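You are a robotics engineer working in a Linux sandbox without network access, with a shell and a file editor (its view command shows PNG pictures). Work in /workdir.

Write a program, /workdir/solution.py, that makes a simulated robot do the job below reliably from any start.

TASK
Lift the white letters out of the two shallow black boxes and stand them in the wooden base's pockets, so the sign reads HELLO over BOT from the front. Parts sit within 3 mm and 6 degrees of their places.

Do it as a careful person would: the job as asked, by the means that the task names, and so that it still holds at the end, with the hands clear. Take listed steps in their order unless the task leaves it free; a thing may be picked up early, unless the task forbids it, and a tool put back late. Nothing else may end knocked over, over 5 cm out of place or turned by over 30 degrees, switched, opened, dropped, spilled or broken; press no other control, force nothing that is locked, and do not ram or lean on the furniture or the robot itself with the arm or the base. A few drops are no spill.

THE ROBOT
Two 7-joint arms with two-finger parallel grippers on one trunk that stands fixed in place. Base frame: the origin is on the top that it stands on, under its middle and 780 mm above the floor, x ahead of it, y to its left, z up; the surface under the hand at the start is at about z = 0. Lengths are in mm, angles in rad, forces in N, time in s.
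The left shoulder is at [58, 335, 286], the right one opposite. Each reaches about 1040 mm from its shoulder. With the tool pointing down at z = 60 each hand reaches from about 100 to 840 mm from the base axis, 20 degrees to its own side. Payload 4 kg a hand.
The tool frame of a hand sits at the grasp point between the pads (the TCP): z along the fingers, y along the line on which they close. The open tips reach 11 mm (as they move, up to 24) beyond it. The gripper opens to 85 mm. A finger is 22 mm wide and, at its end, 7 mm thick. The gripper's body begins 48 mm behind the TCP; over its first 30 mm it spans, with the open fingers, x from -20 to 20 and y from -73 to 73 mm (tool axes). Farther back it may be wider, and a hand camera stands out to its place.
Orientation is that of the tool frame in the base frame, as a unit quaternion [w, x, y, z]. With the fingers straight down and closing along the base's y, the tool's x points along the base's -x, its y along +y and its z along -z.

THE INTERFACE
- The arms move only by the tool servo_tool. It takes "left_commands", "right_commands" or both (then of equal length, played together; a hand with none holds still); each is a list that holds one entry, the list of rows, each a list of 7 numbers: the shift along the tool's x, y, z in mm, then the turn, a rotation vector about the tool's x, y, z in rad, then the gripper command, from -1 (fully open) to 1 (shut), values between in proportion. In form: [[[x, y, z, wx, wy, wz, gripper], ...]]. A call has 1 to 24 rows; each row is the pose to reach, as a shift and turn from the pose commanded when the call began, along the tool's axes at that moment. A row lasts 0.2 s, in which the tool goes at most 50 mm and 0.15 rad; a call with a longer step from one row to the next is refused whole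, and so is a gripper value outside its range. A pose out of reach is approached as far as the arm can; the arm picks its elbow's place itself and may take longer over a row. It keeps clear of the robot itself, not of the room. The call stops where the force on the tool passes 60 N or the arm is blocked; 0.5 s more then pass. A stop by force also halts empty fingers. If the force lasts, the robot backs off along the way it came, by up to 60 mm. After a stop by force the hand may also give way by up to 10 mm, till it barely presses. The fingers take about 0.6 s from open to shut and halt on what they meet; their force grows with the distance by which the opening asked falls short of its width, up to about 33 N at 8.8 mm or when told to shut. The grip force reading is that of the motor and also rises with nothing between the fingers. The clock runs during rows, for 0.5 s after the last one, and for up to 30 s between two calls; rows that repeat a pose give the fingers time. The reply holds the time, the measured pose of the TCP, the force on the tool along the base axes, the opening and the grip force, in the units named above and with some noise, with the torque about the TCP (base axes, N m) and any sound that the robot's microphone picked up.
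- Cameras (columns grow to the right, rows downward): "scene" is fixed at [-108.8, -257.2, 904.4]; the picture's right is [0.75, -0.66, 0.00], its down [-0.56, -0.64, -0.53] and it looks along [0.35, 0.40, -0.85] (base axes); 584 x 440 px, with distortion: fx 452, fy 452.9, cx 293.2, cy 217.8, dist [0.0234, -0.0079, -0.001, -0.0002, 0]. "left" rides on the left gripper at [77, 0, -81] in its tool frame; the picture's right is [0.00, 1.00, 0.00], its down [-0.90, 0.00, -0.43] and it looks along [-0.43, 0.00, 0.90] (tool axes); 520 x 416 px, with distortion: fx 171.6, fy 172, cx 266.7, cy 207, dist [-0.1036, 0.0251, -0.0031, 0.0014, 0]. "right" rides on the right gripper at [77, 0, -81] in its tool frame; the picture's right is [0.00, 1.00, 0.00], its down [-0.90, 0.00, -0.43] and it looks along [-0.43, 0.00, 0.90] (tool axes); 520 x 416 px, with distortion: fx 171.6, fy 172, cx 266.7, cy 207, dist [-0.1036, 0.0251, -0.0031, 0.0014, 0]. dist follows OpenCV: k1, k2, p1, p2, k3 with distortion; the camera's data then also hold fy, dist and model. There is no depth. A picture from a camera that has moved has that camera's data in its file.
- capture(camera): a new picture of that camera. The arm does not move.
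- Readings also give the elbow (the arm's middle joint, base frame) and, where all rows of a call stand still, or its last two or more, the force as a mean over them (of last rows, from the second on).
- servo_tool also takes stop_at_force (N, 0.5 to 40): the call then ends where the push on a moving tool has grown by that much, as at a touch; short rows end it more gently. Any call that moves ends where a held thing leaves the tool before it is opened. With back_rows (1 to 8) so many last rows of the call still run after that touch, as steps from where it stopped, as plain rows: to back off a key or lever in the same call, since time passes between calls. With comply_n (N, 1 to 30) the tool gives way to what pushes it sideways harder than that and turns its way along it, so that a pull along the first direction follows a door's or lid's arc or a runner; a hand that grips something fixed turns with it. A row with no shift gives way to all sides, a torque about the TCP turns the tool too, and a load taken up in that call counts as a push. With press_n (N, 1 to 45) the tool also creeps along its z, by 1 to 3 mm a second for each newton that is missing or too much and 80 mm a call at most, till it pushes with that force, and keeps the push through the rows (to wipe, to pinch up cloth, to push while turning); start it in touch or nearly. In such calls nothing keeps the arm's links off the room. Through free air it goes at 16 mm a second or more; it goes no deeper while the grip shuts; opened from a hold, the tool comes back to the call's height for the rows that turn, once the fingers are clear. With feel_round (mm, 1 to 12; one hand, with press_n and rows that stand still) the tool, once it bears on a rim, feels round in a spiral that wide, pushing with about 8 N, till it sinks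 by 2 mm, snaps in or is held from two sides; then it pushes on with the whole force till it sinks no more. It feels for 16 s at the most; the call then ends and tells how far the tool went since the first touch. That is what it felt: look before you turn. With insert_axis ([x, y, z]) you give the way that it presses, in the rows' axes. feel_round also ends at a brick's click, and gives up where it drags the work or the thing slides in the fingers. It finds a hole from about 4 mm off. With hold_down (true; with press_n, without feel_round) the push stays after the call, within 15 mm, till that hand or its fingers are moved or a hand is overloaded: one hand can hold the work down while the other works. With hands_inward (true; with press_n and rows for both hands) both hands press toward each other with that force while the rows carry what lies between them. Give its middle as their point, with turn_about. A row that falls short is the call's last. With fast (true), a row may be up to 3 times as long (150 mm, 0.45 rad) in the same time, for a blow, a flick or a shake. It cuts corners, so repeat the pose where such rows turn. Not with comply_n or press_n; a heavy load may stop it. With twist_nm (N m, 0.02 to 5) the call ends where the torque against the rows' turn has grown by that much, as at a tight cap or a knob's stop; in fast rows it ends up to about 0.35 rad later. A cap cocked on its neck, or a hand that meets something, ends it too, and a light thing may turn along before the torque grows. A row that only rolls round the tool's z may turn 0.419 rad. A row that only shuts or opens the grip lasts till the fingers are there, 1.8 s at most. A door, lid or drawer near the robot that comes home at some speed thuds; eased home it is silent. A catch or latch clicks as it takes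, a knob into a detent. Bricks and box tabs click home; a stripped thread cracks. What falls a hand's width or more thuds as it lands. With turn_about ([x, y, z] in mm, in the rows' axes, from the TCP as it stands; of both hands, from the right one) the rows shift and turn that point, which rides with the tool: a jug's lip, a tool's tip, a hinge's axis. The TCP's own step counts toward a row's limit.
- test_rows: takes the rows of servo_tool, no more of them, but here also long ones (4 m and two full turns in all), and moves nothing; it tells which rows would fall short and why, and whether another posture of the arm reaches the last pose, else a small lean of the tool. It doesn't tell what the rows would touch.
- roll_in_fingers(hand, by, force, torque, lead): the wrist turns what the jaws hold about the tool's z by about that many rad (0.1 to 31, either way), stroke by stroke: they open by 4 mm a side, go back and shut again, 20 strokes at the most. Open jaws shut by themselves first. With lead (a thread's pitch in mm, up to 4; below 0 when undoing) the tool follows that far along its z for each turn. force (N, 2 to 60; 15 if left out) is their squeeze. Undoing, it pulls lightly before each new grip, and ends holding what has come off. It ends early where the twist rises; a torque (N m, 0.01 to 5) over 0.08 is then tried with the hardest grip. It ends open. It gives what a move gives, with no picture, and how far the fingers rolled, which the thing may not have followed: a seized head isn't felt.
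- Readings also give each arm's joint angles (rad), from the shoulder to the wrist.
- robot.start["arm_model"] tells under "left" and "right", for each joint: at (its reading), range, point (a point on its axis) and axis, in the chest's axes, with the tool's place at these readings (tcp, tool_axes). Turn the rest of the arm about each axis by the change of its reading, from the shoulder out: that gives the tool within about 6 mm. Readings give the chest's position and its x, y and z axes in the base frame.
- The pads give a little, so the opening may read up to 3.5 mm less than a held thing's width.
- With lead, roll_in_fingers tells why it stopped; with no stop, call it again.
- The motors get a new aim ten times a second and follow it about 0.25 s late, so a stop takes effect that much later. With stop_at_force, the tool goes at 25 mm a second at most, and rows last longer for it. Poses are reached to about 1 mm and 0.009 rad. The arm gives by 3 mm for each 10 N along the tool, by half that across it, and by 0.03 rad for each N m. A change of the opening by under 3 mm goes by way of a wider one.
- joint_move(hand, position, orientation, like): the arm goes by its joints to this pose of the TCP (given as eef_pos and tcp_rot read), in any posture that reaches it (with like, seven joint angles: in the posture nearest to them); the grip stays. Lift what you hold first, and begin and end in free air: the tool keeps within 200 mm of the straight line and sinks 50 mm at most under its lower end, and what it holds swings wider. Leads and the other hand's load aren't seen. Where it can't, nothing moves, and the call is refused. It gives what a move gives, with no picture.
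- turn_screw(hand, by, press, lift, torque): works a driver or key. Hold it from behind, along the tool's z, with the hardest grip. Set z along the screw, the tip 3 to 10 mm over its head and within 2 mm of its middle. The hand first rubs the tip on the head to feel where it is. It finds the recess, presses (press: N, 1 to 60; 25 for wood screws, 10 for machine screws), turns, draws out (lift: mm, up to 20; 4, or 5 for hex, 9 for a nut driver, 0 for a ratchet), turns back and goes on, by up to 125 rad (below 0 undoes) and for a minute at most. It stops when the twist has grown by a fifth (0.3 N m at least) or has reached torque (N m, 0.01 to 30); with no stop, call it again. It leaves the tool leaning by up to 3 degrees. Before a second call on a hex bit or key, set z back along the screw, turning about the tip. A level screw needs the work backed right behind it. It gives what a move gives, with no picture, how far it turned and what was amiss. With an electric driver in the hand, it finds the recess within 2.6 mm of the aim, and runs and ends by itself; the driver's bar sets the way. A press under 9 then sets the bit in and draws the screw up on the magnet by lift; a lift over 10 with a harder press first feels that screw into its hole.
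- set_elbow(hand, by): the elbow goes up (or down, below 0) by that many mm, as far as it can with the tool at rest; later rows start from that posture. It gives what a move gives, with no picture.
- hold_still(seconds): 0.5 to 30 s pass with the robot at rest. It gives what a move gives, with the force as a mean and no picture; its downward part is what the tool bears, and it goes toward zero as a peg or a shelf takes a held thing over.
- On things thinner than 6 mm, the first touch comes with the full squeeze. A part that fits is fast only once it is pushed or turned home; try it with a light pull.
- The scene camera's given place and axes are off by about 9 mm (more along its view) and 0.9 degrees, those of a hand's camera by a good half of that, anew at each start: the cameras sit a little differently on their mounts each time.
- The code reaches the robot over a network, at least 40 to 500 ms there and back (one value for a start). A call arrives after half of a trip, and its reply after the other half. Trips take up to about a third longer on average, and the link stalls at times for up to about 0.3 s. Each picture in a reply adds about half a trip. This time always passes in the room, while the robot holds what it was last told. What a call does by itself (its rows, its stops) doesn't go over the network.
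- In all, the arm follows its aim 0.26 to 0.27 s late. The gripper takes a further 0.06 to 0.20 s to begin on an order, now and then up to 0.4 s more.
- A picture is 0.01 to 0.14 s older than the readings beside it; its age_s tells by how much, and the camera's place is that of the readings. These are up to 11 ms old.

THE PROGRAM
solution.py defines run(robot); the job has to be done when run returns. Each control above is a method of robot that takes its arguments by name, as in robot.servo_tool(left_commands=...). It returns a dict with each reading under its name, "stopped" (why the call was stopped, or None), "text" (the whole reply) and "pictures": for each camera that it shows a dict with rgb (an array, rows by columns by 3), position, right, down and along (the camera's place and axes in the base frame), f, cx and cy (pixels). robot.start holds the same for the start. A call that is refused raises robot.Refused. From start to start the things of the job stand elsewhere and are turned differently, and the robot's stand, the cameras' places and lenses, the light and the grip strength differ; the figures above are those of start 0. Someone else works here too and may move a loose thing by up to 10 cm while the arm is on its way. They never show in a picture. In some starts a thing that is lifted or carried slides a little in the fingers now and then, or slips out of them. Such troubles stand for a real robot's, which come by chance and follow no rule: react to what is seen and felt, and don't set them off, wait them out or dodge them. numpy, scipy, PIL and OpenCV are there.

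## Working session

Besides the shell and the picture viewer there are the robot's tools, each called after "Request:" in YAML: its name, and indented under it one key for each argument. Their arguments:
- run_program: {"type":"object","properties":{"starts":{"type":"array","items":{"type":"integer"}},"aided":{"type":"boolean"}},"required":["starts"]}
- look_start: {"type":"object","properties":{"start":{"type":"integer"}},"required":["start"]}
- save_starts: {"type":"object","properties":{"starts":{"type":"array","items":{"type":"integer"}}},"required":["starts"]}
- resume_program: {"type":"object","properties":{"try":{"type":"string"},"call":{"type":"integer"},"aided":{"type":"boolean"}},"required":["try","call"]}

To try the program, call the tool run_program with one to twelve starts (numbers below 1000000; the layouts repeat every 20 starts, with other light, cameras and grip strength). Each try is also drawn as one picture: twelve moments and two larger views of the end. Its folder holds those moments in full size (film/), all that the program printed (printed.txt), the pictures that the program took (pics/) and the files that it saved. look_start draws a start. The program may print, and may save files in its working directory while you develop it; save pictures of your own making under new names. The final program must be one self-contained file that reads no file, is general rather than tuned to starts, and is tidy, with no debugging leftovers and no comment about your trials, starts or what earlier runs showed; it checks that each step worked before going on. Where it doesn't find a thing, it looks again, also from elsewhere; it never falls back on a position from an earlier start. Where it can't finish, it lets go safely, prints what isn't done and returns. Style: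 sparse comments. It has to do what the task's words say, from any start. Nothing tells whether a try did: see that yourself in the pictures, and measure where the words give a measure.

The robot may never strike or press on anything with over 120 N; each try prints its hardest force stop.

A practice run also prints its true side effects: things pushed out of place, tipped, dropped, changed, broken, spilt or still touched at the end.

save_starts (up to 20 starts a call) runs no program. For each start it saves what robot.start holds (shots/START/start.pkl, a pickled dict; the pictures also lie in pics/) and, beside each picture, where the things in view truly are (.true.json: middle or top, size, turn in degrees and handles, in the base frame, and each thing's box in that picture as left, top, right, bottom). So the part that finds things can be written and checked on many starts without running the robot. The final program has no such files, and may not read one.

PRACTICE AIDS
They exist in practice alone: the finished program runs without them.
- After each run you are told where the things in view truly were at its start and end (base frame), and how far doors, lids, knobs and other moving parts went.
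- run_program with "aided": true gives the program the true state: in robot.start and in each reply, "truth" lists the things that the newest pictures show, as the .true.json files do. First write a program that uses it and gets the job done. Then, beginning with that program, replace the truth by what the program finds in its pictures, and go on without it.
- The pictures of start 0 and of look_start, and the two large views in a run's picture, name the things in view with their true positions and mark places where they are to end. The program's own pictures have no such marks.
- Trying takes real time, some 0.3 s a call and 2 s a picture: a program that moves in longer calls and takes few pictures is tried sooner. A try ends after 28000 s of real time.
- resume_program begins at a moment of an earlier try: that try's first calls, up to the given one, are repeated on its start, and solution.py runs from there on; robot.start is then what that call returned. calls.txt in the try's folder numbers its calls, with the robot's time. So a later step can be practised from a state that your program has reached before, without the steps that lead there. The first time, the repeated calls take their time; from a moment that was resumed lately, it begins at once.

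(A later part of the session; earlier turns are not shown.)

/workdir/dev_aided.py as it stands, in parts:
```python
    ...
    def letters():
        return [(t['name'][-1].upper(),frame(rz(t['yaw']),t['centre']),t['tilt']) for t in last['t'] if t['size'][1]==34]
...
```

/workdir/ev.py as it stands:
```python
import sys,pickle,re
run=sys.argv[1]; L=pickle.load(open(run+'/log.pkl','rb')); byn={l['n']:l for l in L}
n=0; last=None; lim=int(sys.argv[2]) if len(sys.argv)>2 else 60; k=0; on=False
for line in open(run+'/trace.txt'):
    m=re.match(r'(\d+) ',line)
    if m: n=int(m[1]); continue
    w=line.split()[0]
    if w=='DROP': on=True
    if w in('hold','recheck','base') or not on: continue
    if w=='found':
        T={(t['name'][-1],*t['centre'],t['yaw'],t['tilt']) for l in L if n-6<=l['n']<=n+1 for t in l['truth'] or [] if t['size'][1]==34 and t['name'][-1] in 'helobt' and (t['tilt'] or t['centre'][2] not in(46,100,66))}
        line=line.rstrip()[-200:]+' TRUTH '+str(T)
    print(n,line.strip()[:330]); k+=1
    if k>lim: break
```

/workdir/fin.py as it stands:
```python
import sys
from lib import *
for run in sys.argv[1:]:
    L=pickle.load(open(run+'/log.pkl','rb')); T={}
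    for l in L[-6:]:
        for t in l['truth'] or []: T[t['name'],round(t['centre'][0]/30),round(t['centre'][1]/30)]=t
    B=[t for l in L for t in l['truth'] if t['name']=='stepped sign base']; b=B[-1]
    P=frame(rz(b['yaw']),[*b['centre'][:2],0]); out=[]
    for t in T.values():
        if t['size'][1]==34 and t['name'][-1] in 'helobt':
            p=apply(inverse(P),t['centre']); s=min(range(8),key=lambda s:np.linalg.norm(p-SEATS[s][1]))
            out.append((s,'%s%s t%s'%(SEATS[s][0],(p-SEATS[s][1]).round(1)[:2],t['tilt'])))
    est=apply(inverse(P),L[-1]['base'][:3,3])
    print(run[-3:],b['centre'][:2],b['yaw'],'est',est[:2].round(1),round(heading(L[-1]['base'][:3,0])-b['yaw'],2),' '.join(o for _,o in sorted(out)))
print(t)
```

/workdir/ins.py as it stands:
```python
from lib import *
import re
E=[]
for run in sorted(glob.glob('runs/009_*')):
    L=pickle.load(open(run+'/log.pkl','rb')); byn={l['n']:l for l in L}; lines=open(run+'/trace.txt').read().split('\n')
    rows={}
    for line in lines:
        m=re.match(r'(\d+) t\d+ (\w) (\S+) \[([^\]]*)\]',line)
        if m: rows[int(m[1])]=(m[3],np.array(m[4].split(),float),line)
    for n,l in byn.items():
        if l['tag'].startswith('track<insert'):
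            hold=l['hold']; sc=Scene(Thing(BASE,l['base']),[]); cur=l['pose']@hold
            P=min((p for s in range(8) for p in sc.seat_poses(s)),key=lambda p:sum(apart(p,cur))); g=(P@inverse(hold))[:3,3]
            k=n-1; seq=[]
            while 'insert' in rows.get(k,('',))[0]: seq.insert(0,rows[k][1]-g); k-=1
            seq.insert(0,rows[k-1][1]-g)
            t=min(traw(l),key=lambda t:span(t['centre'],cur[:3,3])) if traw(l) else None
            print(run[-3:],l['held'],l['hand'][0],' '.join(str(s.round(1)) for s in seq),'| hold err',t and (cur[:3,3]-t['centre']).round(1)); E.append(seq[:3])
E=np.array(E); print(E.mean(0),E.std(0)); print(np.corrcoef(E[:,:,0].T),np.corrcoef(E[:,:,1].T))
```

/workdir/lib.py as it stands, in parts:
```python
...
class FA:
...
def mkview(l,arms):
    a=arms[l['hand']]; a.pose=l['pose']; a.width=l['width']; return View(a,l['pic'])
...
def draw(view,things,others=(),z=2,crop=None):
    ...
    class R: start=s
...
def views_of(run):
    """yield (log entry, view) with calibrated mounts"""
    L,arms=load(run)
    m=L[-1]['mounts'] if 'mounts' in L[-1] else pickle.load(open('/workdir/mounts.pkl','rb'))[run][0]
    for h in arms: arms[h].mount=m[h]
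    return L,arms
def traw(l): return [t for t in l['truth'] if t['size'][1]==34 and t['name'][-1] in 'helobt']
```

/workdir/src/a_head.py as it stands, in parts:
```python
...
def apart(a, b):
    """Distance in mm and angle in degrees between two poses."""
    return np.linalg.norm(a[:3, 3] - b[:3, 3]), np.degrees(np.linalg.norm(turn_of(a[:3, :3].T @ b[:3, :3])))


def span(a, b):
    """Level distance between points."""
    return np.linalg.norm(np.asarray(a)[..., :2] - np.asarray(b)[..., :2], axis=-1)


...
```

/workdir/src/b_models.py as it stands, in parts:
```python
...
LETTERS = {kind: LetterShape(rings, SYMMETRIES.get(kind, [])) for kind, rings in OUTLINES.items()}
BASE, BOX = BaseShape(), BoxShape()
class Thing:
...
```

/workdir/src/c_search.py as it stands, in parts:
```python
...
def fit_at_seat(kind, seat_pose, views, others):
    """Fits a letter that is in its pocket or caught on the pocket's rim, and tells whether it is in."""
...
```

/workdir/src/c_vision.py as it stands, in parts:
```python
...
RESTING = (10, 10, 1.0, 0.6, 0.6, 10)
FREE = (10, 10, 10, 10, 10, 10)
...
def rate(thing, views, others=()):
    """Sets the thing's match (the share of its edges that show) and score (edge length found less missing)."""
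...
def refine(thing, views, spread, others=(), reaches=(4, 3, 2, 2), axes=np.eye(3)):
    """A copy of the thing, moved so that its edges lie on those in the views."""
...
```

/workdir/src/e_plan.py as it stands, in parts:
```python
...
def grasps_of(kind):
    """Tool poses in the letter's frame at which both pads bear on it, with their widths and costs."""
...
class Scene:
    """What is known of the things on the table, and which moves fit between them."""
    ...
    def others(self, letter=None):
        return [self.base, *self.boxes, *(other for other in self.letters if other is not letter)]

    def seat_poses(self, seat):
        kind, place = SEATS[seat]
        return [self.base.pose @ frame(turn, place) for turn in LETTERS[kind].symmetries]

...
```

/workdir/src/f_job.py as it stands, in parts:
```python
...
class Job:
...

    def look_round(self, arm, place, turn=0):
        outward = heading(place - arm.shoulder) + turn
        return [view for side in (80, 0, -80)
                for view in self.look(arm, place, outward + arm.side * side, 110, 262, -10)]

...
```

```bash
cd /workdir && echo 312; python ev.py runs/010_start312 40 | tail -19 | cut -c1-200; for s in 315 318; do echo "#### $s"; python ev.py runs/010_start$s 60 | sed -E 's/^([0-9]+) .*missing/\1 .. missing/' | cut -c1-200; done
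```

```text
312
335 == right L [ 275.4 -273.8   47.8] -> None [ 276.1 -276.8   47.4] grasp [-20.2   0.  -18.2] 34 lean 10.0
353 == right L [ 276.5 -277.    47.7] -> None [ 276.1 -276.8   47.4] grasp [-18.2   0.  -12.9] 34 lean 7.0
368 == right L [ 276.8 -276.7   47.4] -> None [ 314.1 -275.9   47.4] grasp [-18.2   0.  -12.9] 34 lean 7.0
383 == right L [ 313.2 -276.1   47.6] -> None [251.5 394.3  66. ] grasp [-37.4   0.   19.3] 34 lean 62.0
391 review [ 313.2 -276.1   47.6]
398 found [('L', [313.0, -276.0, 48.0], 0.58, 122)] missing [] TRUTH {('l', 313.0, -276.0, 48.0, 90.0, 122)}
398 == right L [ 313.2 -276.2   48. ] -> None [ 276.1 -276.8   47.4] grasp [-16.9   0.  -14.3] 34 lean 3.0
413 == right L [ 275.4 -278.    48.4] -> None [ 276.1 -276.8   47.4] grasp [-15.6   0.  -15.6] 34 lean 13.0
428 == right L [ 276.  -277.8   48.9] -> None [ 276.1 -276.8   47.4] grasp [-15.6   0.  -15.6] 34 lean 13.0
443 == right L [ 276.8 -277.4   48.7] -> None [ 276.1 -276.8   47.4] grasp [-15.6   0.  -15.6] 34 lean 13.0
458 == right L [ 276.9 -276.9   48.9] -> None [ 276.1 -276.8   47.4] grasp [-16.9   0.  -14.1] 34 lean 8.0
473 == right L [ 276.2 -276.8   47.9] -> None [ 276.1 -276.8   47.4] grasp [-16.9   0.  -14.3] 34 lean 3.0
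488 == right L [ 276.3 -276.3   47.8] -> None [ 276.1 -276.8   47.4] grasp [-16.9   0.  -14.3] 34 lean 3.0
503 == right L [ 276.6 -278.2   47.8] -> None [ 314.1 -275.9   47.4] grasp [-16.9   0.  -14.3] 34 lean 3.0
518 == right L [ 314.3 -276.6   48.8] -> None [ 314.1 -275.9   47.4] grasp [-16.9   0.  -14.3] 34 lean 3.0
533 == right L [ 315.  -276.1   48.9] -> None [ 276.1 -276.8   47.4] grasp [-16.9   0.  -14.3] 34 lean 3.0
548 == right L [ 275.7 -278.    47.9] -> None [ 314.1 -275.9   47.4] grasp [-16.9   0.  -14.3] 34 lean 3.0
563 == right L [ 314.5 -276.6   48.6] -> None [ 276.1 -276.8   47.4] grasp [-16.9   0.  -14.3] 34 lean 3.0
578 == right L [ 276.  -277.8   48.4] -> None [ 276.1 -276.8   47.4] grasp [-11.7   0.  -20.3] 34 lean 8.0
#### 315
155 DROP L 1.0 [355.2 -30.1 210.3]
157 review [355.2 -30.1 210.3]
175 .. missing ['L'] TRUTH {('l', 389.0, -34.0, 95.0, -104.0, 90)}
175 review [ 303.2 -289.5    0. ]
184 .. missing ['L'] TRUTH {('l', 389.0, -34.0, 95.0, -104.0, 90)}
184 review [276.2 352.4   0. ]
193 .. missing ['L'] TRUTH {('l', 389.0, -34.0, 95.0, -104.0, 90)}
193 review [316.3 129.9  -0. ]
212 .. missing ['L'] TRUTH {('l', 389.0, -34.0, 95.0, -104.0, 90)}
212 review [314.5 -70.1   0. ]
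229 .. missing [] TRUTH {('l', 389.0, -34.0, 95.0, -104.0, 90)}
229 == left E [242.6 415.5  65.6] -> 1 [356.9  98.4  99.9] grasp [ 3.9  0.  33.8] 34 lean 10.0
250 == left O [223.2 327.   66.5] -> 4 [ 355.1 -108.   100. ] grasp [13.   0.  22.5] 34 lean 23.0
264 DROP O 0.31 [254.3 244.8 227.9]
266 review [254.3 244.8 227.9]
284 .. missing ['O'] TRUTH {('o', 77.0, 44.0, 30.0, 42.0, 104), ('l', 389.0, -34.0, 95.0, -104.0, 90)}
284 review [ 303.2 -289.5    0. ]
296 .. missing ['O'] TRUTH {('o', 77.0, 44.0, 30.0, 42.0, 104), ('l', 389.0, -34.0, 95.0, -104.0, 90)}
296 review [276.2 352.4   0. ]
305 .. missing ['O'] TRUTH {('o', 77.0, 44.0, 30.0, 42.0, 104), ('l', 389.0, -34.0, 95.0, -104.0, 90)}
305 review [316.3 129.9  -0. ]
321 .. missing ['O'] TRUTH {('o', 77.0, 44.0, 30.0, 42.0, 104), ('l', 389.0, -34.0, 95.0, -104.0, 90)}
321 review [314.5 -70.1   0. ]
335 .. missing ['O'] TRUTH {('o', 77.0, 44.0, 30.0, 42.0, 104), ('l', 389.0, -34.0, 95.0, -104.0, 90)}
335 review [317.9 309.9  -0.1]
344 .. missing ['O'] TRUTH {('o', 77.0, 44.0, 30.0, 42.0, 104), ('l', 389.0, -34.0, 95.0, -104.0, 90)}
344 review [ 312.8 -250.     0.1]
355 .. missing ['O'] TRUTH {('o', 77.0, 44.0, 30.0, 42.0, 104), ('l', 389.0, -34.0, 95.0, -104.0, 90)}
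355 review [319.3 469.9  -0.1]
364 .. missing ['O'] TRUTH {('o', 77.0, 44.0, 30.0, 42.0, 104), ('l', 389.0, -34.0, 95.0, -104.0, 90)}
364 review [ 311.4 -410.     0.2]
373 .. missing ['O'] TRUTH {('o', 77.0, 44.0, 30.0, 42.0, 104), ('l', 389.0, -34.0, 95.0, -104.0, 90)}
373 review [166.3 131.3   0.2]
385 .. missing [] TRUTH {('o', 77.0, 44.0, 30.0, 42.0, 104), ('l', 389.0, -34.0, 95.0, -104.0, 90)}
385 == left O [272.4  30.1  46.5] -> 6 [273.   30.   46.1] grasp [ 8.9  0.  24.4] 34 lean 12.0
403 == right O [77.  45.  30.2] -> 4 [ 355.1 -108.   100. ] grasp [ -4.8   0.  -13.2] 34 lean 42.0
425 == right L [389.7 -34.7  94.7] -> None [ 303.2 -289.5   66. ] grasp [-14.  -23.5  11.3] 18 lean 30.0
445 == right L [ 302.8 -289.1   66.1] -> 3 [355.7 -39.2 100. ] grasp [-4.  0. 10.] 34 lean 1.0
483 == right O [ 355.3 -107.2  100.2] -> 4 [ 355.1 -108.   100. ] grasp [ -1.2   0.  -13.9] 34 lean 9.0
500 == right O [273.1  33.   46.1] -> 6 [273.   30.   46.1] grasp [-0.  0. 30.] 34 lean 0.0
#### 318
111 DROP L 0.4 [ 281.7 -161.5  214.6]
113 review [ 281.7 -161.5  214.6]
125 .. missing [] TRUTH {('l', 289.0, -125.0, 48.0, -176.0, 90)}
125 == left L [365.1 322.7  66.5] -> 3 [355.6 -38.6  99.9] grasp [-8.  0.  6.] 34 lean 0.0
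141 DROP L 0.12 [368.4 322.7 205.2]
143 review [368.4 322.7 205.2]
151 .. missing [] TRUTH {('l', 377.0, 352.0, 73.0, -122.0, 52), ('l', 289.0, -125.0, 48.0, -176.0, 90)}
151 == right B [ 207.5 -325.3   65.9] -> 5 [272.7  98.7  46.1] grasp [-18.1   0.   38.1] 34 lean 20.0
171 == right H [ 272.3 -347.1   65.9] -> 0 [356.  167.8 100.1] grasp [12.8  0.   8.9] 34 lean 5.0
191 review [356.6 191.  213.9]
214 .. missing [] TRUTH {('l', 289.0, -125.0, 48.0, -129.0, 90), ('l', 377.0, 352.0, 73.0, -122.0, 52)}
214 review [ 262.  -304.6   70.5]
224 .. missing [] TRUTH {('l', 289.0, -125.0, 48.0, -129.0, 90), ('l', 377.0, 352.0, 73.0, -122.0, 52)}
224 == right H [ 265.5 -305.    65.5] -> 0 [356.  167.8 100.1] grasp [12.8  0.   8.9] 34 lean 5.0
241 == left E [272.8 378.8  65.8] -> 1 [355.9  99.  100. ] grasp [-5.3  0.   8.7] 34 lean 20.0
262 == right L [ 288.9 -125.5   47.4] -> None [ 297.  -321.4   59.3] grasp [ 22.  -0. -23.] 14 lean 0.0
283 == right L [ 297.3 -321.6   59.9] -> None [ 280.7 -355.8   66. ] grasp [10.5  0.   2.5] 34 lean 35.0
301 == right L [ 281.5 -354.    66.1] -> 3 [355.6 -38.6  99.9] grasp [-10.8   0.    9.1] 34 lean 5.0
320 == left L [386.5 367.6  50.8] -> None [322.  346.5  47.4] grasp [-31.   0. -29.] 34 lean 3.0
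339 == left L [320.2 348.5  50.5] -> None [322.  346.5  66. ] grasp [-29.    0.    9.8] 34 lean 61.0
344 review [320.2 348.5  50.5]
351 .. missing [] TRUTH {('l', 322.0, 344.0, 60.0, 89.0, 90)}
351 == left L [321.7 344.2  59.4] -> None [313.7 383.6  66. ] grasp [10.5  0.   2.5] 34 lean 35.0
367 == left L [313.8 383.6  66.7] -> 2 [355.8  30.2 100. ] grasp [-8.  0.  6.] 34 lean 0.0
```

```bash
cd /workdir && for s in 314 316 319; do echo "#### $s"; python ev.py runs/010_start$s 60 | sed -E 's/^([0-9]+) .*missing/\1 .. missing/' | cut -c1-200; done; python fin.py runs/010_* | cut -c1-250; sed -i 's/runs\/009_\*/runs\/010_*/; s/E.append(seq\[:3\])/E.append(seq[:2]) if len(seq)>2 and seq[0][2]>30 else 0/' ins.py; python ins.py | tail -6
```

```text
#### 314
57 DROP T 0.63 [289.  163.8 181.7]
59 review [289.  163.8 181.7]
74 .. missing [] TRUTH {('t', 265.0, 172.0, 45.0, 36.0, 69)}
74 == right O [ 367.6 -220.1   66. ] -> 6 [272.5  79.8  46. ] grasp [-0.  0. 14.] 34 lean 0.0
95 == right H [ 378.9 -305.5   66. ] -> 0 [355.6 217.8 100. ] grasp [-14.   0.   6.] 34 lean 0.0
116 == right L [ 289.2 -215.5   65.7] -> 2 [355.7  80.2 100. ] grasp [-8.  0.  6.] 34 lean 0.0
133 == left O [206.9 358.3  66.3] -> 4 [355.7 -57.4 100. ] grasp [27.9  0.  32.4] 34 lean 30.0
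154 == left E [234.4 442.6  66.1] -> 1 [355.6 149.  100. ] grasp [-0.2  0.  10.2] 34 lean 10.0
175 == left L [299.9 343.5  66.1] -> 3 [355.7  11.4 100. ] grasp [-9.4  0.   6.8] 34 lean 5.0
192 == left T [264.7 172.2  44.6] -> None [266.1 393.4  66. ] grasp [-26.   0.  15.] 34 lean 10.0
205 DROP T 0.0 [268.5 175.  221.7]
207 review [268.5 175.  221.7]
224 .. missing [] TRUTH {('t', 174.0, 223.0, 21.0, -88.0, 69)}
224 == right B [ 292.7 -303.1   66.2] -> 5 [272.4 148.4  46. ] grasp [-2.  0. 30.] 34 lean 0.0
249 == left T [174.1 223.6  20.6] -> None [266.1 393.4  56.7] grasp [-11.4   0.   15.1] 34 lean 26.0
271 == left T [265.3 392.5  57.2] -> 7 [272.5  11.2  46. ] grasp [-10.5   0.   41.4] 34 lean 44.0
#### 316
90 DROP O 0.07 [ 352.5 -312.2  181.8]
92 review [ 352.5 -312.2  181.8]
99 .. missing [] TRUTH set()
99 == right O [ 353.5 -311.    65.8] -> 4 [ 356.5 -157.4  100. ] grasp [-0.  0. 14.] 34 lean 0.0
111 DROP O 1.0 [ 356.6 -158.5  179.7]
113 review [ 356.6 -158.5  179.7]
127 .. missing [] TRUTH {('o', 368.0, -156.0, 105.0, 97.0, 30)}
127 == right L [ 265.9 -269.6   65.9] -> 3 [356.4 -88.6 100. ] grasp [-18.8   0.    8.4] 34 lean 5.0
147 == right O [ 368.3 -156.1  104.8] -> 4 [ 356.5 -157.4  100. ] grasp [ -1.6   0.  -17.9] 34 lean 30.0
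164 == right B [ 244.4 -364.8   66.2] -> 5 [272.9  48.4  46. ] grasp [-16.4   0.   21.7] 34 lean 20.0
181 == left L [360.8 272.7  66.1] -> 2 [356.3 -19.8 100. ] grasp [-8.  0.  6.] 34 lean 0.0
202 == left E [264.1 341.6  65.9] -> 1 [356.1  49.  100. ] grasp [-5.3  0.   8.7] 34 lean 20.0
220 == right H [ 320.5 -395.2   66.2] -> 0 [356.  117.8 100. ] grasp [14.  0.  6.] 34 lean 0.0
#### 319
126 DROP L 0.58 [ 315.7 -206.4  209.8]
128 review [ 315.7 -206.4  209.8]
145 .. missing [] TRUTH {('l', 272.0, -220.0, 41.0, -60.0, 90)}
145 == right O [ 350.5 -368.3   66.8] -> 4 [ 355.3 -207.4   99.8] grasp [-0.  0. 26.] 34 lean 0.0
162 == right H [ 372.1 -431.6   66.1] -> 0 [355.5  67.8 100. ] grasp [-14.   0.   6.] 34 lean 1.0
181 == left E [211.4 294.2  66.5] -> 1 [355.5  -1.  100. ] grasp [-10.7   0.   14.6] 34 lean 30.0
196 DROP E 0.37 [260.3 191.1 215.8]
198 review [260.3 191.1 215.8]
203 .. missing [] TRUTH {('l', 272.0, -220.0, 41.0, -60.0, 90)}
203 == left E [250.5 196.5  66.2] -> 1 [355.5  -1.  100. ] grasp [-2.  0. 34.] 34 lean 0.0
220 == right L [ 272.2 -219.3   41.5] -> None [ 323.7 -421.8   53. ] grasp [-16.2  24.7   0. ] 60 lean 5.0
239 == right L [ 323.2 -422.1   53.5] -> None [ 323.7 -421.8   66. ] grasp [-14.   18.1  12.7] 18 lean 30.0
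255 == right L [ 324.1 -421.2   66.8] -> 2 [355.4 -69.8  99.9] grasp [-8.  0.  6.] 34 lean 0.0
312 [265.0, 30.0] -90.0 est [0.7 0.2] -0.18 H[-0.4  1.2] t0 E[0.8 0.2] t0 L[1.2 0.2] t0 O[1.4 0.2] t0 O[169.4 -28.8] t122 B[-1.7 -1.6] t0 O[ 2.7 -0.6] t0 T[1.1 0.4] t0
313 [265.0, 30.0] -90.0 est [-0.3 -0.2] 0.2 H[-175.4  -29.8] t0 H[-6.4 85.2] t137 E[0.8 0.2] t0 L[-1.   0.2] t0 L[1.2 0.2] t0 O[-0.6  0.2] t0 B[-1.7  0.4] t0 O[-0.3  0.4] t0 T[-0.9  0.4] t0
314 [315.0, 80.0] -90.0 est [-0.2 -0.1] 0.02 H[-0.4 -0.8] t0 E[-0.2 -0.8] t0 L[0.  0.2] t0 L[1.2 0.2] t0 O[1.4 1.2] t0 B[ 0.3 -0.6] t0 O[-0.3  0.4] t0 T[-0.9  0.4] t0
315 [315.0, 30.0] -90.0 est [0.1 0.4] -0.52 H[-0.4  1.2] t0 E[-0.2  1.2] t0 L[0.  0.2] t0 L[-0.8  0.2] t0 O[ 1.4 -0.8] t180 B[-0.7  0.4] t0 O[0.7 0.4] t0 T[-0.9 -0.6] t0
316 [315.0, -20.0] -90.0 est [-0.2  0.5] 0.1 H[-0.4 -0.8] t0 E[-0.2  1.2] t0 L[0.  0.2] t0 L[1.2 0.2] t0 O[-1.6  1.2] t0 B[-0.7 -0.6] t0 O[-0.3  0.4] t0 T[0.1 0.4] t0
317 [315.0, 80.0] -90.0 est [0.1 0.5] -0.26 H[-0.4  1.2] t0 E[0.8 1.2] t0 L[1.  1.2] t0 L[0.2 1.2] t0 O[-0.6  0.2] t0 O[197.4 -35.8] t180 O[0.7 0.4] t0 T[ 0.1 -0.6] t0
318 [315.0, 30.0] -90.0 est [-0.3 -0.1] -0.11 H[-0.4  1.2] t0 E[0.8 0.2] t0 L[ 1.  -0.8] t0 L[ 0.2 -0.8] t0 O[0.4 0.2] t0 B[ 0.3 -0.6] t0 O[-0.3  0.4] t0 T[ 0.1 -0.6] t0
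319 [315.0, -70.0] -90.0 est [-0.3 -0.6] -0.04 H[ 0.6 -0.8] t0 E[-0.2  0.2] t0 L[ 0.  -0.8] t0 L[ 0.2 -0.8] t0 O[0.4 0.2] t0 B[-1.7  0.4] t0 O[ 0.7 -0.6] t0 T[ 0.1 -0.6] t0
{'name': 'letter box', 'centre': [666.0, -433.0, 47.0], 'size': [221.0, 140.0, 94.0], 'yaw': -102.0, 'tilt': 0, 'foot_top_z': [0.0, 94.0]}
[[-0.18  0.26 37.48]
 [-0.06  0.01 12.85]] [[0.8  1.42 1.55]
 [0.43 0.44 0.57]]
[[ 1.   -0.08]
 [-0.08  1.  ]] [[ 1.   -0.07]
 [-0.07  1.  ]]
```

View /workdir/runs/010_start313/film.png

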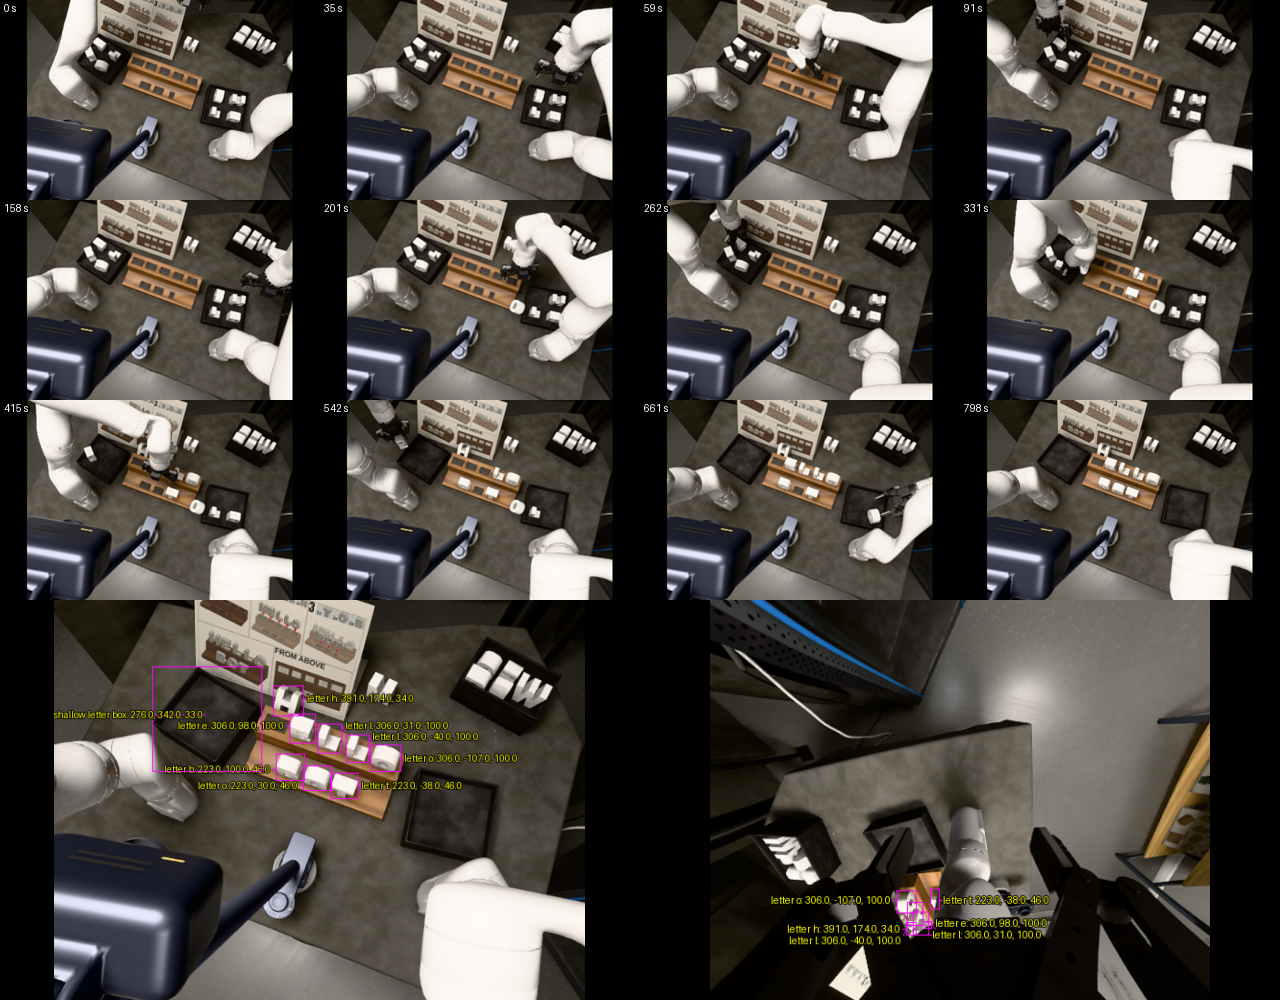

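```bash
cd /workdir && awk '$1>=176 && $1<=226 || /^   /{if(p)print} $1==176{p=1} $1==192{p=0}' runs/010_start318/trace.txt | cut -c1-330; cat > d2.py <<'EOF'
from lib import *
for run in ['010_start315','010_start312','010_start313','010_start318']:
  L,arms=views_of(run); R=[l for l in L if 'look_round' in l['tag'] and 'review' in l['tag']]
  for g in range(0,len(R),3):
    ls=R[g:g+3]; V=[mkview(l,arms) for l in ls]; l=ls[-1]; sc=Scene(Thing(BASE,l['base']),[])
    for k,p,s in l['letters']:
        t=Thing(LETTERS[k],p,k); t.seat=s; sc.letters.append(t)
    for t in sc.letters:
        if t.seat is None or span(t.place,np.mean([x['pose'][:3,3] for x in ls],0))>170: continue
        o=sc.others(t); F=refine(t,V,FREE,o); P=min(sc.seat_poses(t.seat),key=lambda p:apart(p,t.pose)[1]); f,ok=fit_at_seat(t.kind,P,V,o); z=rate(Thing(t.shape,t.pose,t.kind),V,o)
        tr=min([x for y in ls for x in traw(y)],key=lambda r:np.linalg.norm(r['centre']-t.place))
        if not ok or f.match<F.match-.08 or apart(F.pose,P)[1]>6: print(run[-3:],l['n'],t.kind,t.seat,ok,'free',np.round(apart(F.pose,P),1),round(F.match,2),round(F.score),'near',np.round(apart(f.pose,P),1),round(f.match,2),round(f.score),'asis',round(z.match,2),round(z.score),'seen',round(z.seen),tr['centre'],tr['tilt'])
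EOF
python d2.py
```

```text
178 t454 r servo_tool<grip<pick [ 284.6 -350.7   75.7] w34 F[ 0.1  0.9 -0.4] J[ 0.1  0.4  0.2  2.4 -0.2  0.4  0. ] 
179 t456 r servo_tool<move [ 283.5 -351.   209.3] w34 F[ 0.5  0.  -0.9] J[ 0.2 -0.   0.3  2.2 -0.   1.  -0.2] 
   hold [-14.3  -0.4  23.1] 21.6
181 t462 r servo_tool<move<travel<put<put [355.6 135.2 216.1] w34 F[ 0.2 -0.6 -0.8] J[ 0.9  0.7 -0.3  1.2  0.2  1.3  0.2] 
182 t465 r servo_tool<move<travel<put<put [356.6 191.  213.9] w34 F[ 0.6 -0.1  0.2] J[1.1 1.2 0.  0.3 0.2 2.  0.5] ['right hand out of reach, approached as far as the arm can: row 10 (row 10: joint 6 at its end (1 is at the shoulder); short by 0.0 mm and 0.105 rad)']
183 t466 r servo_tool<grip<free_hand [356.7 190.9 214. ] w34 F[ 0.6 -0.1 -0.8] J[ 1.1  1.2 -0.   0.3  0.2  2.   0.5] 
184 t472 r servo_tool<move<travel<set_aside<free_hand [ 332.7 -239.7  186.8] w34 F[-0.2 -0.4 -0.2] J[ 0.5  0.1  0.2  2.2 -0.1  0.8  0. ] 
185 t473 r servo_tool<grip<free_hand [ 332.6 -238.9  186.7] w34 F[-0.2 -0.3  0.6] J[ 0.5  0.1  0.2  2.2 -0.1  0.8  0. ] 
186 t476 r servo_tool<move<travel<set_aside<free_hand [ 286.2 -306.3  215.9] w34 F[-0.1 -0.5 -0.3] J[ 0.4  0.3  0.4  2.  -0.1  1.4  0.1] 
187 t477 r servo_tool<move<travel<set_aside<free_hand [ 285.4 -305.   150.6] w34 F[ 0.4 -0.5 -0.6] J[ 0.3  0.4  0.4  2.1 -0.1  1.2  0.1] 
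188 t482 r servo_tool<creep<set_aside<free_hand [ 285.2 -305.2   84.6] w34 F[-0.8 -0.1 -0.1] J[ 0.3  0.6  0.3  2.1 -0.2  1.   0.2] ["stopped in row 18 (right hand): the force on the tool changed by as much as was asked; the commanded pose now lies on the row's line, as far along as the tool got"]
189 t483 r servo_tool<grip<let_go<set_aside<free_hand [ 286.2 -305.1   84.5] w41 F[-0.5 -1.   0.1] J[ 0.3  0.6  0.3  2.1 -0.2  1.   0.2] 
190 t485 r servo_tool<move<let_go<set_aside<free_hand [ 286.9 -304.6  142.1] w41 F[-0.2  0.8  0.9] J[ 0.3  0.4  0.3  2.1 -0.1  1.1  0.1] 
191 t486 r servo_tool<move<free_hand [ 286.8 -304.6  142. ] w41 F[-0.3  0.3  1.4] J[ 0.3  0.4  0.3  2.1 -0.1  1.1  0.1] 
   review [356.6 191.  213.9]
   base was [314.9  30.3   0. ] -90.11
192 t488 r servo_tool<move<travel<park<use [ 259.2 -329.9  320.5] w41 F[ 0.2 -0.5 -0.4] J[ 0.4 -0.3  0.3  2.   0.1  1.4 -0.1] 
315 386 O 6 False free [1.  3.5] 0.64 170 near [0.7 7.8] 0.66 189 asis 0.17 -246 seen 892 [273.0, 31.0, 46.0] 0
312 176 B 5 False free [2.9 2.7] 0.34 -87 near [2.6 2. ] 0.34 -86 asis 0.23 -167 seen 769 [221.0, 100.0, 46.0] 0
312 176 O 6 True free [2.5 6.4] 0.61 115 near [2.3 3.2] 0.61 121 asis 0.52 50 seen 739 [222.0, 27.0, 46.0] 0
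312 215 O 6 True free [2.1 7.1] 0.8 229 near [2.  1.3] 0.8 229 asis 0.57 79 seen 658 [222.0, 27.0, 46.0] 0
312 303 O 6 True free [2.7 6.2] 0.66 120 near [2.1 1.5] 0.64 108 asis 0.61 94 seen 569 [222.0, 27.0, 46.0] 0
```

```bash
cd /workdir && cat p2.py; python - <<'EOF'
from lib import *
for k in LETTERS:
    t=time.time(); g,w,c=grasps_of(k); ax=np.abs(g[:,:3,1]).argmax(1)
    print(k,len(g),np.bincount(ax),np.percentile(c,[5,25,50,75,95]).round(),len(set(w)),round(time.time()-t,1),[r[2].round(2).tolist() for r in LETTERS[k].rests])
L,arms=views_of('010_start318')
for l in L:
    if l['n'] in (177,180): print(l['n'],[t for t in traw(l) if t['name'][-1]=='h'])
for run,n in (('010_start318',range(339,345)),('010_start312',range(383,392))):
  L,arms=views_of(run)
  for l in L:
    if l['n'] in n:
        v=mkview(l,arms); t=[Thing(LETTERS[k],p,k) for k,p,s in l['letters'] if s is None and k=='L'][0]; f=refine(t,[v],RESTING); print(l['n'],l['tag'],f.match,f.seen,apart(f.pose,t.pose),[x for x in traw(l) if x['tilt']])
        cv2.imwrite('d_%d.png'%l['n'],draw(v,[t],z=1)[...,::-1])
EOF
```

```text
from lib import *
for n in range(20):
    sc=layout(n); print(n,sc.base.place[:2],len(sc.letters),len(sc.boxes),' '.join(simulate(sc)),flush=True)
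H 16368 [5408 5616 5344] [ 2. 11. 20. 30. 43.] 4 1.3 [[0.0, 0.0, 1.0], [0.0, 1.0, 0.0], [-1.0, 0.0, 0.0], [-0.0, 0.0, -1.0]]
E 15994 [5184 5590 5220] [ 2. 13. 23. 33. 44.] 5 1.3 [[0.0, 0.0, 1.0], [0.0, 1.0, 0.0], [0.0, -1.0, 0.0], [-1.0, 0.0, -0.02], [-0.0, 0.0, -1.0], [1.0, 0.0, 0.0]]
L 15594 [5380 5214 5000] [ 3. 15. 23. 33. 44.] 5 1.3 [[0.0, 0.0, 1.0], [0.0, 1.0, 0.0], [0.0, -1.0, 0.0], [-0.85, 0.0, -0.53], [-0.0, 0.0, -1.0], [1.0, 0.0, 0.0]]
O 14288 [4372 5616 4300] [ 4. 10. 20. 31. 43.] 6 1.3 [[0.0, 0.0, 1.0], [0.0, 1.0, 0.0], [-0.98, 0.0, -0.22], [-0.88, 0.0, -0.48], [-0.7, 0.0, -0.71], [-0.46, 0.0, -0.89], [-0.21, 0.0, -0.98], [1.0, 0.0, 0.0]]
B 15350 [4822 5600 4928] [ 1. 11. 22. 33. 44.] 11 1.4 [[0.0, 0.0, 1.0], [0.0, 1.0, 0.0], [0.0, -1.0, 0.0], [-0.98, 0.0, -0.17], [-0.0, 0.0, -1.0], [1.0, 0.0, 0.0]]
T 15902 [5380 5378 5144] [ 2. 13. 22. 34. 44.] 5 1.4 [[0.0, 0.0, 1.0], [0.0, 1.0, 0.0], [-0.94, 0.0, 0.35], [-0.0, 0.0, -1.0]]
177 [{'name': 'letter h', 'centre': [272.0, -347.0, 66.0], 'size': [57.0, 34.0, 60.0], 'yaw': 164.0, 'tilt': 0, 'foot_top_z': [36.0, 96.0]}]
180 [{'name': 'letter h', 'centre': [269.0, -347.0, 188.0], 'size': [57.0, 34.0, 60.0], 'yaw': 164.0, 'tilt': 22, 'foot_top_z': [150.0, 227.0]}]
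340 put<put 0.4959180136409284 304.94192907732435 (np.float64(3.0812901807925144), np.float64(2.8388442633483137)) [{'name': 'letter l', 'centre': [322.0, 344.0, 60.0], 'size': [47.0, 34.0, 60.0], 'yaw': 89.0, 'tilt': 90, 'foot_top_z': [36.0, 83.0]}]
343 pick 0.423071248064084 260.56307558904376 (np.float64(1.0206207329449417), np.float64(5.255032440572095)) [{'name': 'letter l', 'centre': [322.0, 344.0, 60.0], 'size': [47.0, 34.0, 60.0], 'yaw': 89.0, 'tilt': 90, 'foot_top_z': [36.0, 83.0]}]
384 put<put 0.9641729455349709 286.09551840285803 (np.float64(0.9853250825419829), np.float64(0.28505069871758315)) [{'name': 'letter l', 'centre': [313.0, -276.0, 48.0], 'size': [47.0, 34.0, 60.0], 'yaw': 90.0, 'tilt': 122, 'foot_top_z': [12.0, 84.0]}]
387 pick 0.8227269918106885 406.19368472496035 (np.float64(0.928680831335632), np.float64(0.4280191193699174)) [{'name': 'letter l', 'centre': [313.0, -276.0, 48.0], 'size': [47.0, 34.0, 60.0], 'yaw': 90.0, 'tilt': 122, 'foot_top_z': [12.0, 84.0]}]
390 pick 0.031715009108247455 366.60139197787714 (np.float64(1.2884477022094984), np.float64(1.8277787275272146)) [{'name': 'letter l', 'centre': [313.0, -276.0, 48.0], 'size': [47.0, 34.0, 60.0], 'yaw': 90.0, 'tilt': 122, 'foot_top_z': [12.0, 84.0]}]
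```

```bash
cd /workdir && cat build.sh && wc -l src/* && cat src/a_head* src/b_models*
```

```text
#!/bin/bash
cd /workdir; cat src/a_head.py src/b_models.py src/c_vision.py src/c_search.py src/d_arm.py src/e_plan.py src/f_job.py "$@" > solution.py; python -m pyflakes solution.py 2>/dev/null | head; python -c "exec(open('solution.py').read())"; wc -l solution.py
   84 src/a_head.py
  183 src/b_models.py
  121 src/c_search.py
  215 src/c_vision.py
  181 src/d_arm.py
  216 src/e_plan.py
  409 src/f_job.py
 1409 total
"""Stands the white letters in the wooden base's pockets: HELLO over BOT.

Letters and base are found by fitting their edge models to hand camera pictures.
Lengths are in mm. A letter's frame has x along the reading direction, y to its back, z up.
"""
import collections
import contextlib
import functools
import itertools

import cv2
import numpy as np
from scipy.spatial.transform import Rotation

UP = np.array([0.0, 0.0, 1.0])


def rot(vector):
    return cv2.Rodrigues(np.asarray(vector, float))[0]


def turn_of(matrix):
    return Rotation.from_matrix(matrix).as_rotvec()


def rx(degrees):
    return rot([np.radians(degrees), 0, 0])


def ry(degrees):
    return rot([0, np.radians(degrees), 0])


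def rz(degrees):
    return rot([0, 0, np.radians(degrees)])


def frame(rotation=np.eye(3), position=(0, 0, 0)):
    pose = np.eye(4)
    pose[:3, :3], pose[:3, 3] = rotation, position
    return pose


def inverse(pose):
    return frame(pose[:3, :3].T, -pose[:3, :3].T @ pose[:3, 3])


def apply(pose, points):
    return np.asarray(points, float) @ pose[:3, :3].T + pose[:3, 3]


def shifted(pose, by):
    return frame(pose[:3, :3], pose[:3, 3] + by)


def at_height(pose, z):
    return shifted(pose, UP * (z - pose[2, 3]))


def heading(vector):
    return np.degrees(np.arctan2(vector[1], vector[0]))


def unit(vectors):
    return vectors / (np.linalg.norm(vectors, axis=-1, keepdims=True) + 1e-12)


def apart(a, b):
    """Distance in mm and angle in degrees between two poses."""
    return np.linalg.norm(a[:3, 3] - b[:3, 3]), np.degrees(np.linalg.norm(turn_of(a[:3, :3].T @ b[:3, :3])))


def span(a, b):
    """Level distance between points."""
    return np.linalg.norm(np.asarray(a)[..., :2] - np.asarray(b)[..., :2], axis=-1)


def slant(directions):
    """Angle in degrees from straight down."""
    return np.degrees(np.arccos(np.clip(-directions[..., 2], -1, 1)))


class Trouble(Exception):
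    """A step did not work."""


# ---------------------------------------------------------------- shapes

THICK, HIGH, BEVEL = 34.0, 60.0, 0.25
BOX_FLOOR, BOX_RIM = 36.0, 66.0
BASE_TOP, POCKET_DEPTH = 78.0, 8.0


def arc(x, z, half_x, half_z, first, last, count, power=2.0):
    angles = np.radians(np.linspace(first, last, count))
    return [(x + half_x * np.sign(c) * abs(c) ** (2 / power), z + half_z * np.sign(s) * abs(s) ** (2 / power))
            for c, s in zip(np.cos(angles), np.sin(angles))]


# Outer rings run counterclockwise, holes clockwise.
OUTLINES = {
    "H": [[(-28.3, -30), (-10.5, -30), (-10.5, -5.2), (10.5, -5.2), (10.5, -30), (28.3, -30), (28.3, 30), (10.5, 30),
           (10.5, 9), (-10.5, 9), (-10.5, 30), (-28.3, 30)]],
    "E": [[(-24.9, -30), (24.9, -30), (24.9, -16.8), (-6.8, -16.8), (-6.8, -5.9), (21, -5.9), (21, 6.3), (-6.8, 6.3),
           (-6.8, 17.9), (24, 17.9), (24, 30), (-24.9, 30)]],
    "L": [[(-23.3, -30), (23.2, -30), (23.2, -15.7), (-5.2, -15.7), (-5.2, 30), (-23.3, 30)]],
    "O": [arc(0, 0, 30.6, 30.1, 7.5, 352.5, 24, 2.35), arc(0, 0, 12.2, 16.7, 345, 15, 12, 2.3)],
    "B": [[(-27.1, -30), *arc(8, -13.2, 20, 16.8, -90, 60, 7, 2.25), *arc(6.5, 15.5, 16.5, 14.5, -45, 90, 6, 2.2),
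           (-27.1, 30)],
          [(-9.2, 7.8), (-9.2, 18.6), *arc(0.3, 13.2, 6, 5.4, 90, -90, 5)],
          [(-9.2, -18.7), (-9.2, -4.6), *arc(2, -11.6, 7.9, 7.05, 90, -90, 5)]],
    "T": [[(-10.9, -30), (10.9, -30), (10.9, 15.7), (28, 15.7), (28, 30), (-28, 30), (-28, 15.7), (-10.9, 15.7)]],
}

# Letter, middle of the pocket's mouth in the base's frame, and the pocket's width.
POCKETS = [("H", (-137.6, 41, 78), 58), ("E", (-68.8, 41, 78), 50.7), ("L", (0, 41, 78), 47.8),
           ("L", (68.8, 41, 78), 47.8), ("O", (137.6, 41, 78), 47.8),
           ("B", (-70.2, -43.6, 24), 51.6), ("O", (0, -43.6, 24), 45.8), ("T", (68.8, -43.6, 24), 23)]

# Letter, and where its middle belongs in the base's frame.
SEATS = ([(kind, (68.8 * (i - 2), 40.8, 100.0)) for i, kind in enumerate("HELLO")]
         + [(kind, (68.6 * (i - 1) + 0.3, -42.4, 46.0)) for i, kind in enumerate("BOT")])


def outside(excess):
    """Signed distance to a block, from how far a point exceeds each of its half sizes."""
    return np.linalg.norm(np.maximum(excess, 0), axis=-1) + np.minimum(excess.max(axis=-1), 0)


def block(points, low, high):
    return outside(np.maximum(np.subtract(low, points), points - np.asarray(high)))


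class Shape:
    """Sample points along a body's edges, each with the normals of the two faces that meet there."""
    tone = None

    def __init__(self, edges, spacing):
        samples = []
        for start, end, first, second, sharp in edges:
            way = np.subtract(end, start)
            count = max(1, round(np.linalg.norm(way) / spacing))
            samples += [np.r_[start + way * (i + 0.5) / count, way / count, first, second, sharp]
                        for i in range(count)]
        self.points, self.spans, self.first, self.second, sharp = np.split(np.array(samples), [3, 6, 9, 12], axis=1)
        self.sharp = sharp[:, 0] > 0
        self.radius = np.linalg.norm(self.points, axis=1).max()

    def hides(self, points, eye, steps=np.arange(2, 100, 4.5)):
        rays = points[:, None] + unit(eye - points)[:, None] * steps[:, None]
        return self.contains(rays).any(axis=1)

    def contains(self, points):
        return self.distance(points) < -0.3

    def facing(self, eye):
        """Indices of the samples that show as an edge from this point of the body's frame."""
        sight = unit(eye - self.points)
        first, second = (sight * self.first).sum(axis=1), (sight * self.second).sum(axis=1)
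        front, back = np.maximum(first, second), np.minimum(first, second)
        shown = np.flatnonzero((front > 0) & ((back <= 0) | self.sharp & (back > 0.12)))
        lifted = self.points[shown] + 0.4 * (self.first[shown] + self.second[shown])
        return shown[~self.hides(lifted, eye)]


def rectangle(x0, x1, y0, y1, z, outward=1, sharp=False):
    corners = np.array([(x0, y0, z), (x1, y0, z), (x1, y1, z), (x0, y1, z)], float)
    return [(a, b, UP, outward * unit(np.cross(b - a, UP)), sharp) for a, b in zip(corners, np.roll(corners, -1, 0))]


class LetterShape(Shape):
    CELL, EXTENT = 0.5, 70

    def __init__(self, rings, symmetries):
        self.symmetries = [np.eye(3)] + symmetries
        edges, depth = [], np.array([0, THICK / 2 - BEVEL, 0])
        for ring in rings:
            corners = np.insert(np.array(ring, float), 1, 0, axis=1)
            following = np.roll(corners, -1, axis=0)
            normals = unit(np.cross(depth, following - corners))
            for a, b, normal, before in zip(corners, following, normals, np.roll(normals, 1, axis=0)):
                edges += [(a + side, b + side, normal, unit(side), True) for side in (depth, -depth)]
                edges.append((a - depth, a + depth, normal, before, normal @ before < 0.6))
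        super().__init__(edges, 3.5)
        self.corners = np.array([(x, y, z) for x, z in rings[0] for y in (-THICK / 2, THICK / 2)])
        solid = np.zeros((round(2 * self.EXTENT / self.CELL) + 1,) * 2, np.uint8)
        cv2.fillPoly(solid, [np.int32(np.round((np.array(ring) + self.EXTENT) / self.CELL)) for ring in rings], 1)
        inner, outer = (cv2.distanceTransform(mask, cv2.DIST_L2, 5) for mask in (solid, 1 - solid))
        self.field = (outer - np.maximum(inner - 1, 0)) * self.CELL
        self.weight_point = np.insert(np.argwhere(solid).mean(axis=0)[::-1] * self.CELL - self.EXTENT, 1, 0)
        self.rests = self.distinct([np.eye(3), rx(90), rx(-90)] + self._standing(np.float32(rings[0])), 3)

    def _standing(self, ring):
        """The rotations in which the letter can stand on its rim."""
        hull = np.insert(cv2.convexHull(ring)[:, 0], 1, 0, axis=1) - self.weight_point
        return [ry(np.degrees(np.arctan2(b[2] - a[2], b[0] - a[0]))) for a, b in zip(hull, np.roll(hull, -1, axis=0))
                if np.linalg.norm(b - a) > 7 and a @ (b - a) < 0 < b @ (b - a)]

    def distinct(self, rotations, degrees):
        """Drops the rotations that put the same side up as an earlier one."""
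        kept, ups = [], np.zeros((1, 3))
        for rotation in rotations:
            if (ups @ rotation[2]).max() < np.cos(np.radians(degrees)):
                kept.append(rotation)
                ups = np.vstack([ups, rotation[2] @ self.symmetries])
        return kept

    def resting(self, rotation, spot):
        """The pose with this rotation that rests on the given spot."""
        return frame(rotation, spot - UP * (self.corners @ rotation[2]).min())

    def profile(self, points):
        cells = ((points[..., ::2].clip(-self.EXTENT, self.EXTENT) + self.EXTENT) / self.CELL + 0.5).astype(int)
        return self.field[cells[..., 1], cells[..., 0]]

    def contains(self, points):
        return (np.abs(points[..., 1]) < THICK / 2) & (self.profile(points) < -0.3)

    def distance(self, points):
        return outside(np.stack([self.profile(points), np.abs(points[..., 1]) - THICK / 2], axis=-1))


class BaseShape(Shape):
    tone = np.array([0.0, 1.0])

    def __init__(self):
        edges = rectangle(-181, 181, 5, 77.4, 78, sharp=True)
        edges += [edge for edge in rectangle(-180.6, 180.6, -77.4, 5, 23.3, sharp=True) if edge[3][1] < 0.5]
        for _, (x, y, z), width in POCKETS:
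            edges += rectangle(x - width / 2, x + width / 2, y - 17.6, y + 17.6, z - 1.4, outward=-1)
        super().__init__(edges, 5)

    def distance(self, points):
        return np.minimum(block(points, (-180, 5, -50), (180, 77, 78)), block(points, (-180, -77, -50), (180, 77, 24)))


class BoxShape(Shape):
    tone = np.array([-1.0, 0.0])

    def __init__(self):
        super().__init__(rectangle(-90, 90, -87, 87, BOX_RIM, sharp=True), 5)

    def distance(self, points):
        return np.maximum(block(points, (-95, -93, -50), (95, 93, BOX_RIM)),
                          -block(points, (-88, -86, BOX_FLOOR), (88, 86, 500)))


SYMMETRIES = {"H": [rz(180)], "T": [rz(180)], "O": [rz(180), rx(180), ry(180)]}
LETTERS = {kind: LetterShape(rings, SYMMETRIES.get(kind, [])) for kind, rings in OUTLINES.items()}
BASE, BOX = BaseShape(), BoxShape()


class Thing:
    def __init__(self, shape, pose, kind=None):
        self.shape, self.pose, self.kind = shape, pose, kind
        self.score = self.match = self.seen = 0.0
        self.seat = None

    @property
    def place(self):
        return self.pose[:3, 3]

    def distance(self, points):
        return self.shape.distance(apply(inverse(self.pose), points))

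    def heights(self):
        return apply(self.pose, self.shape.corners)[:, 2]
```

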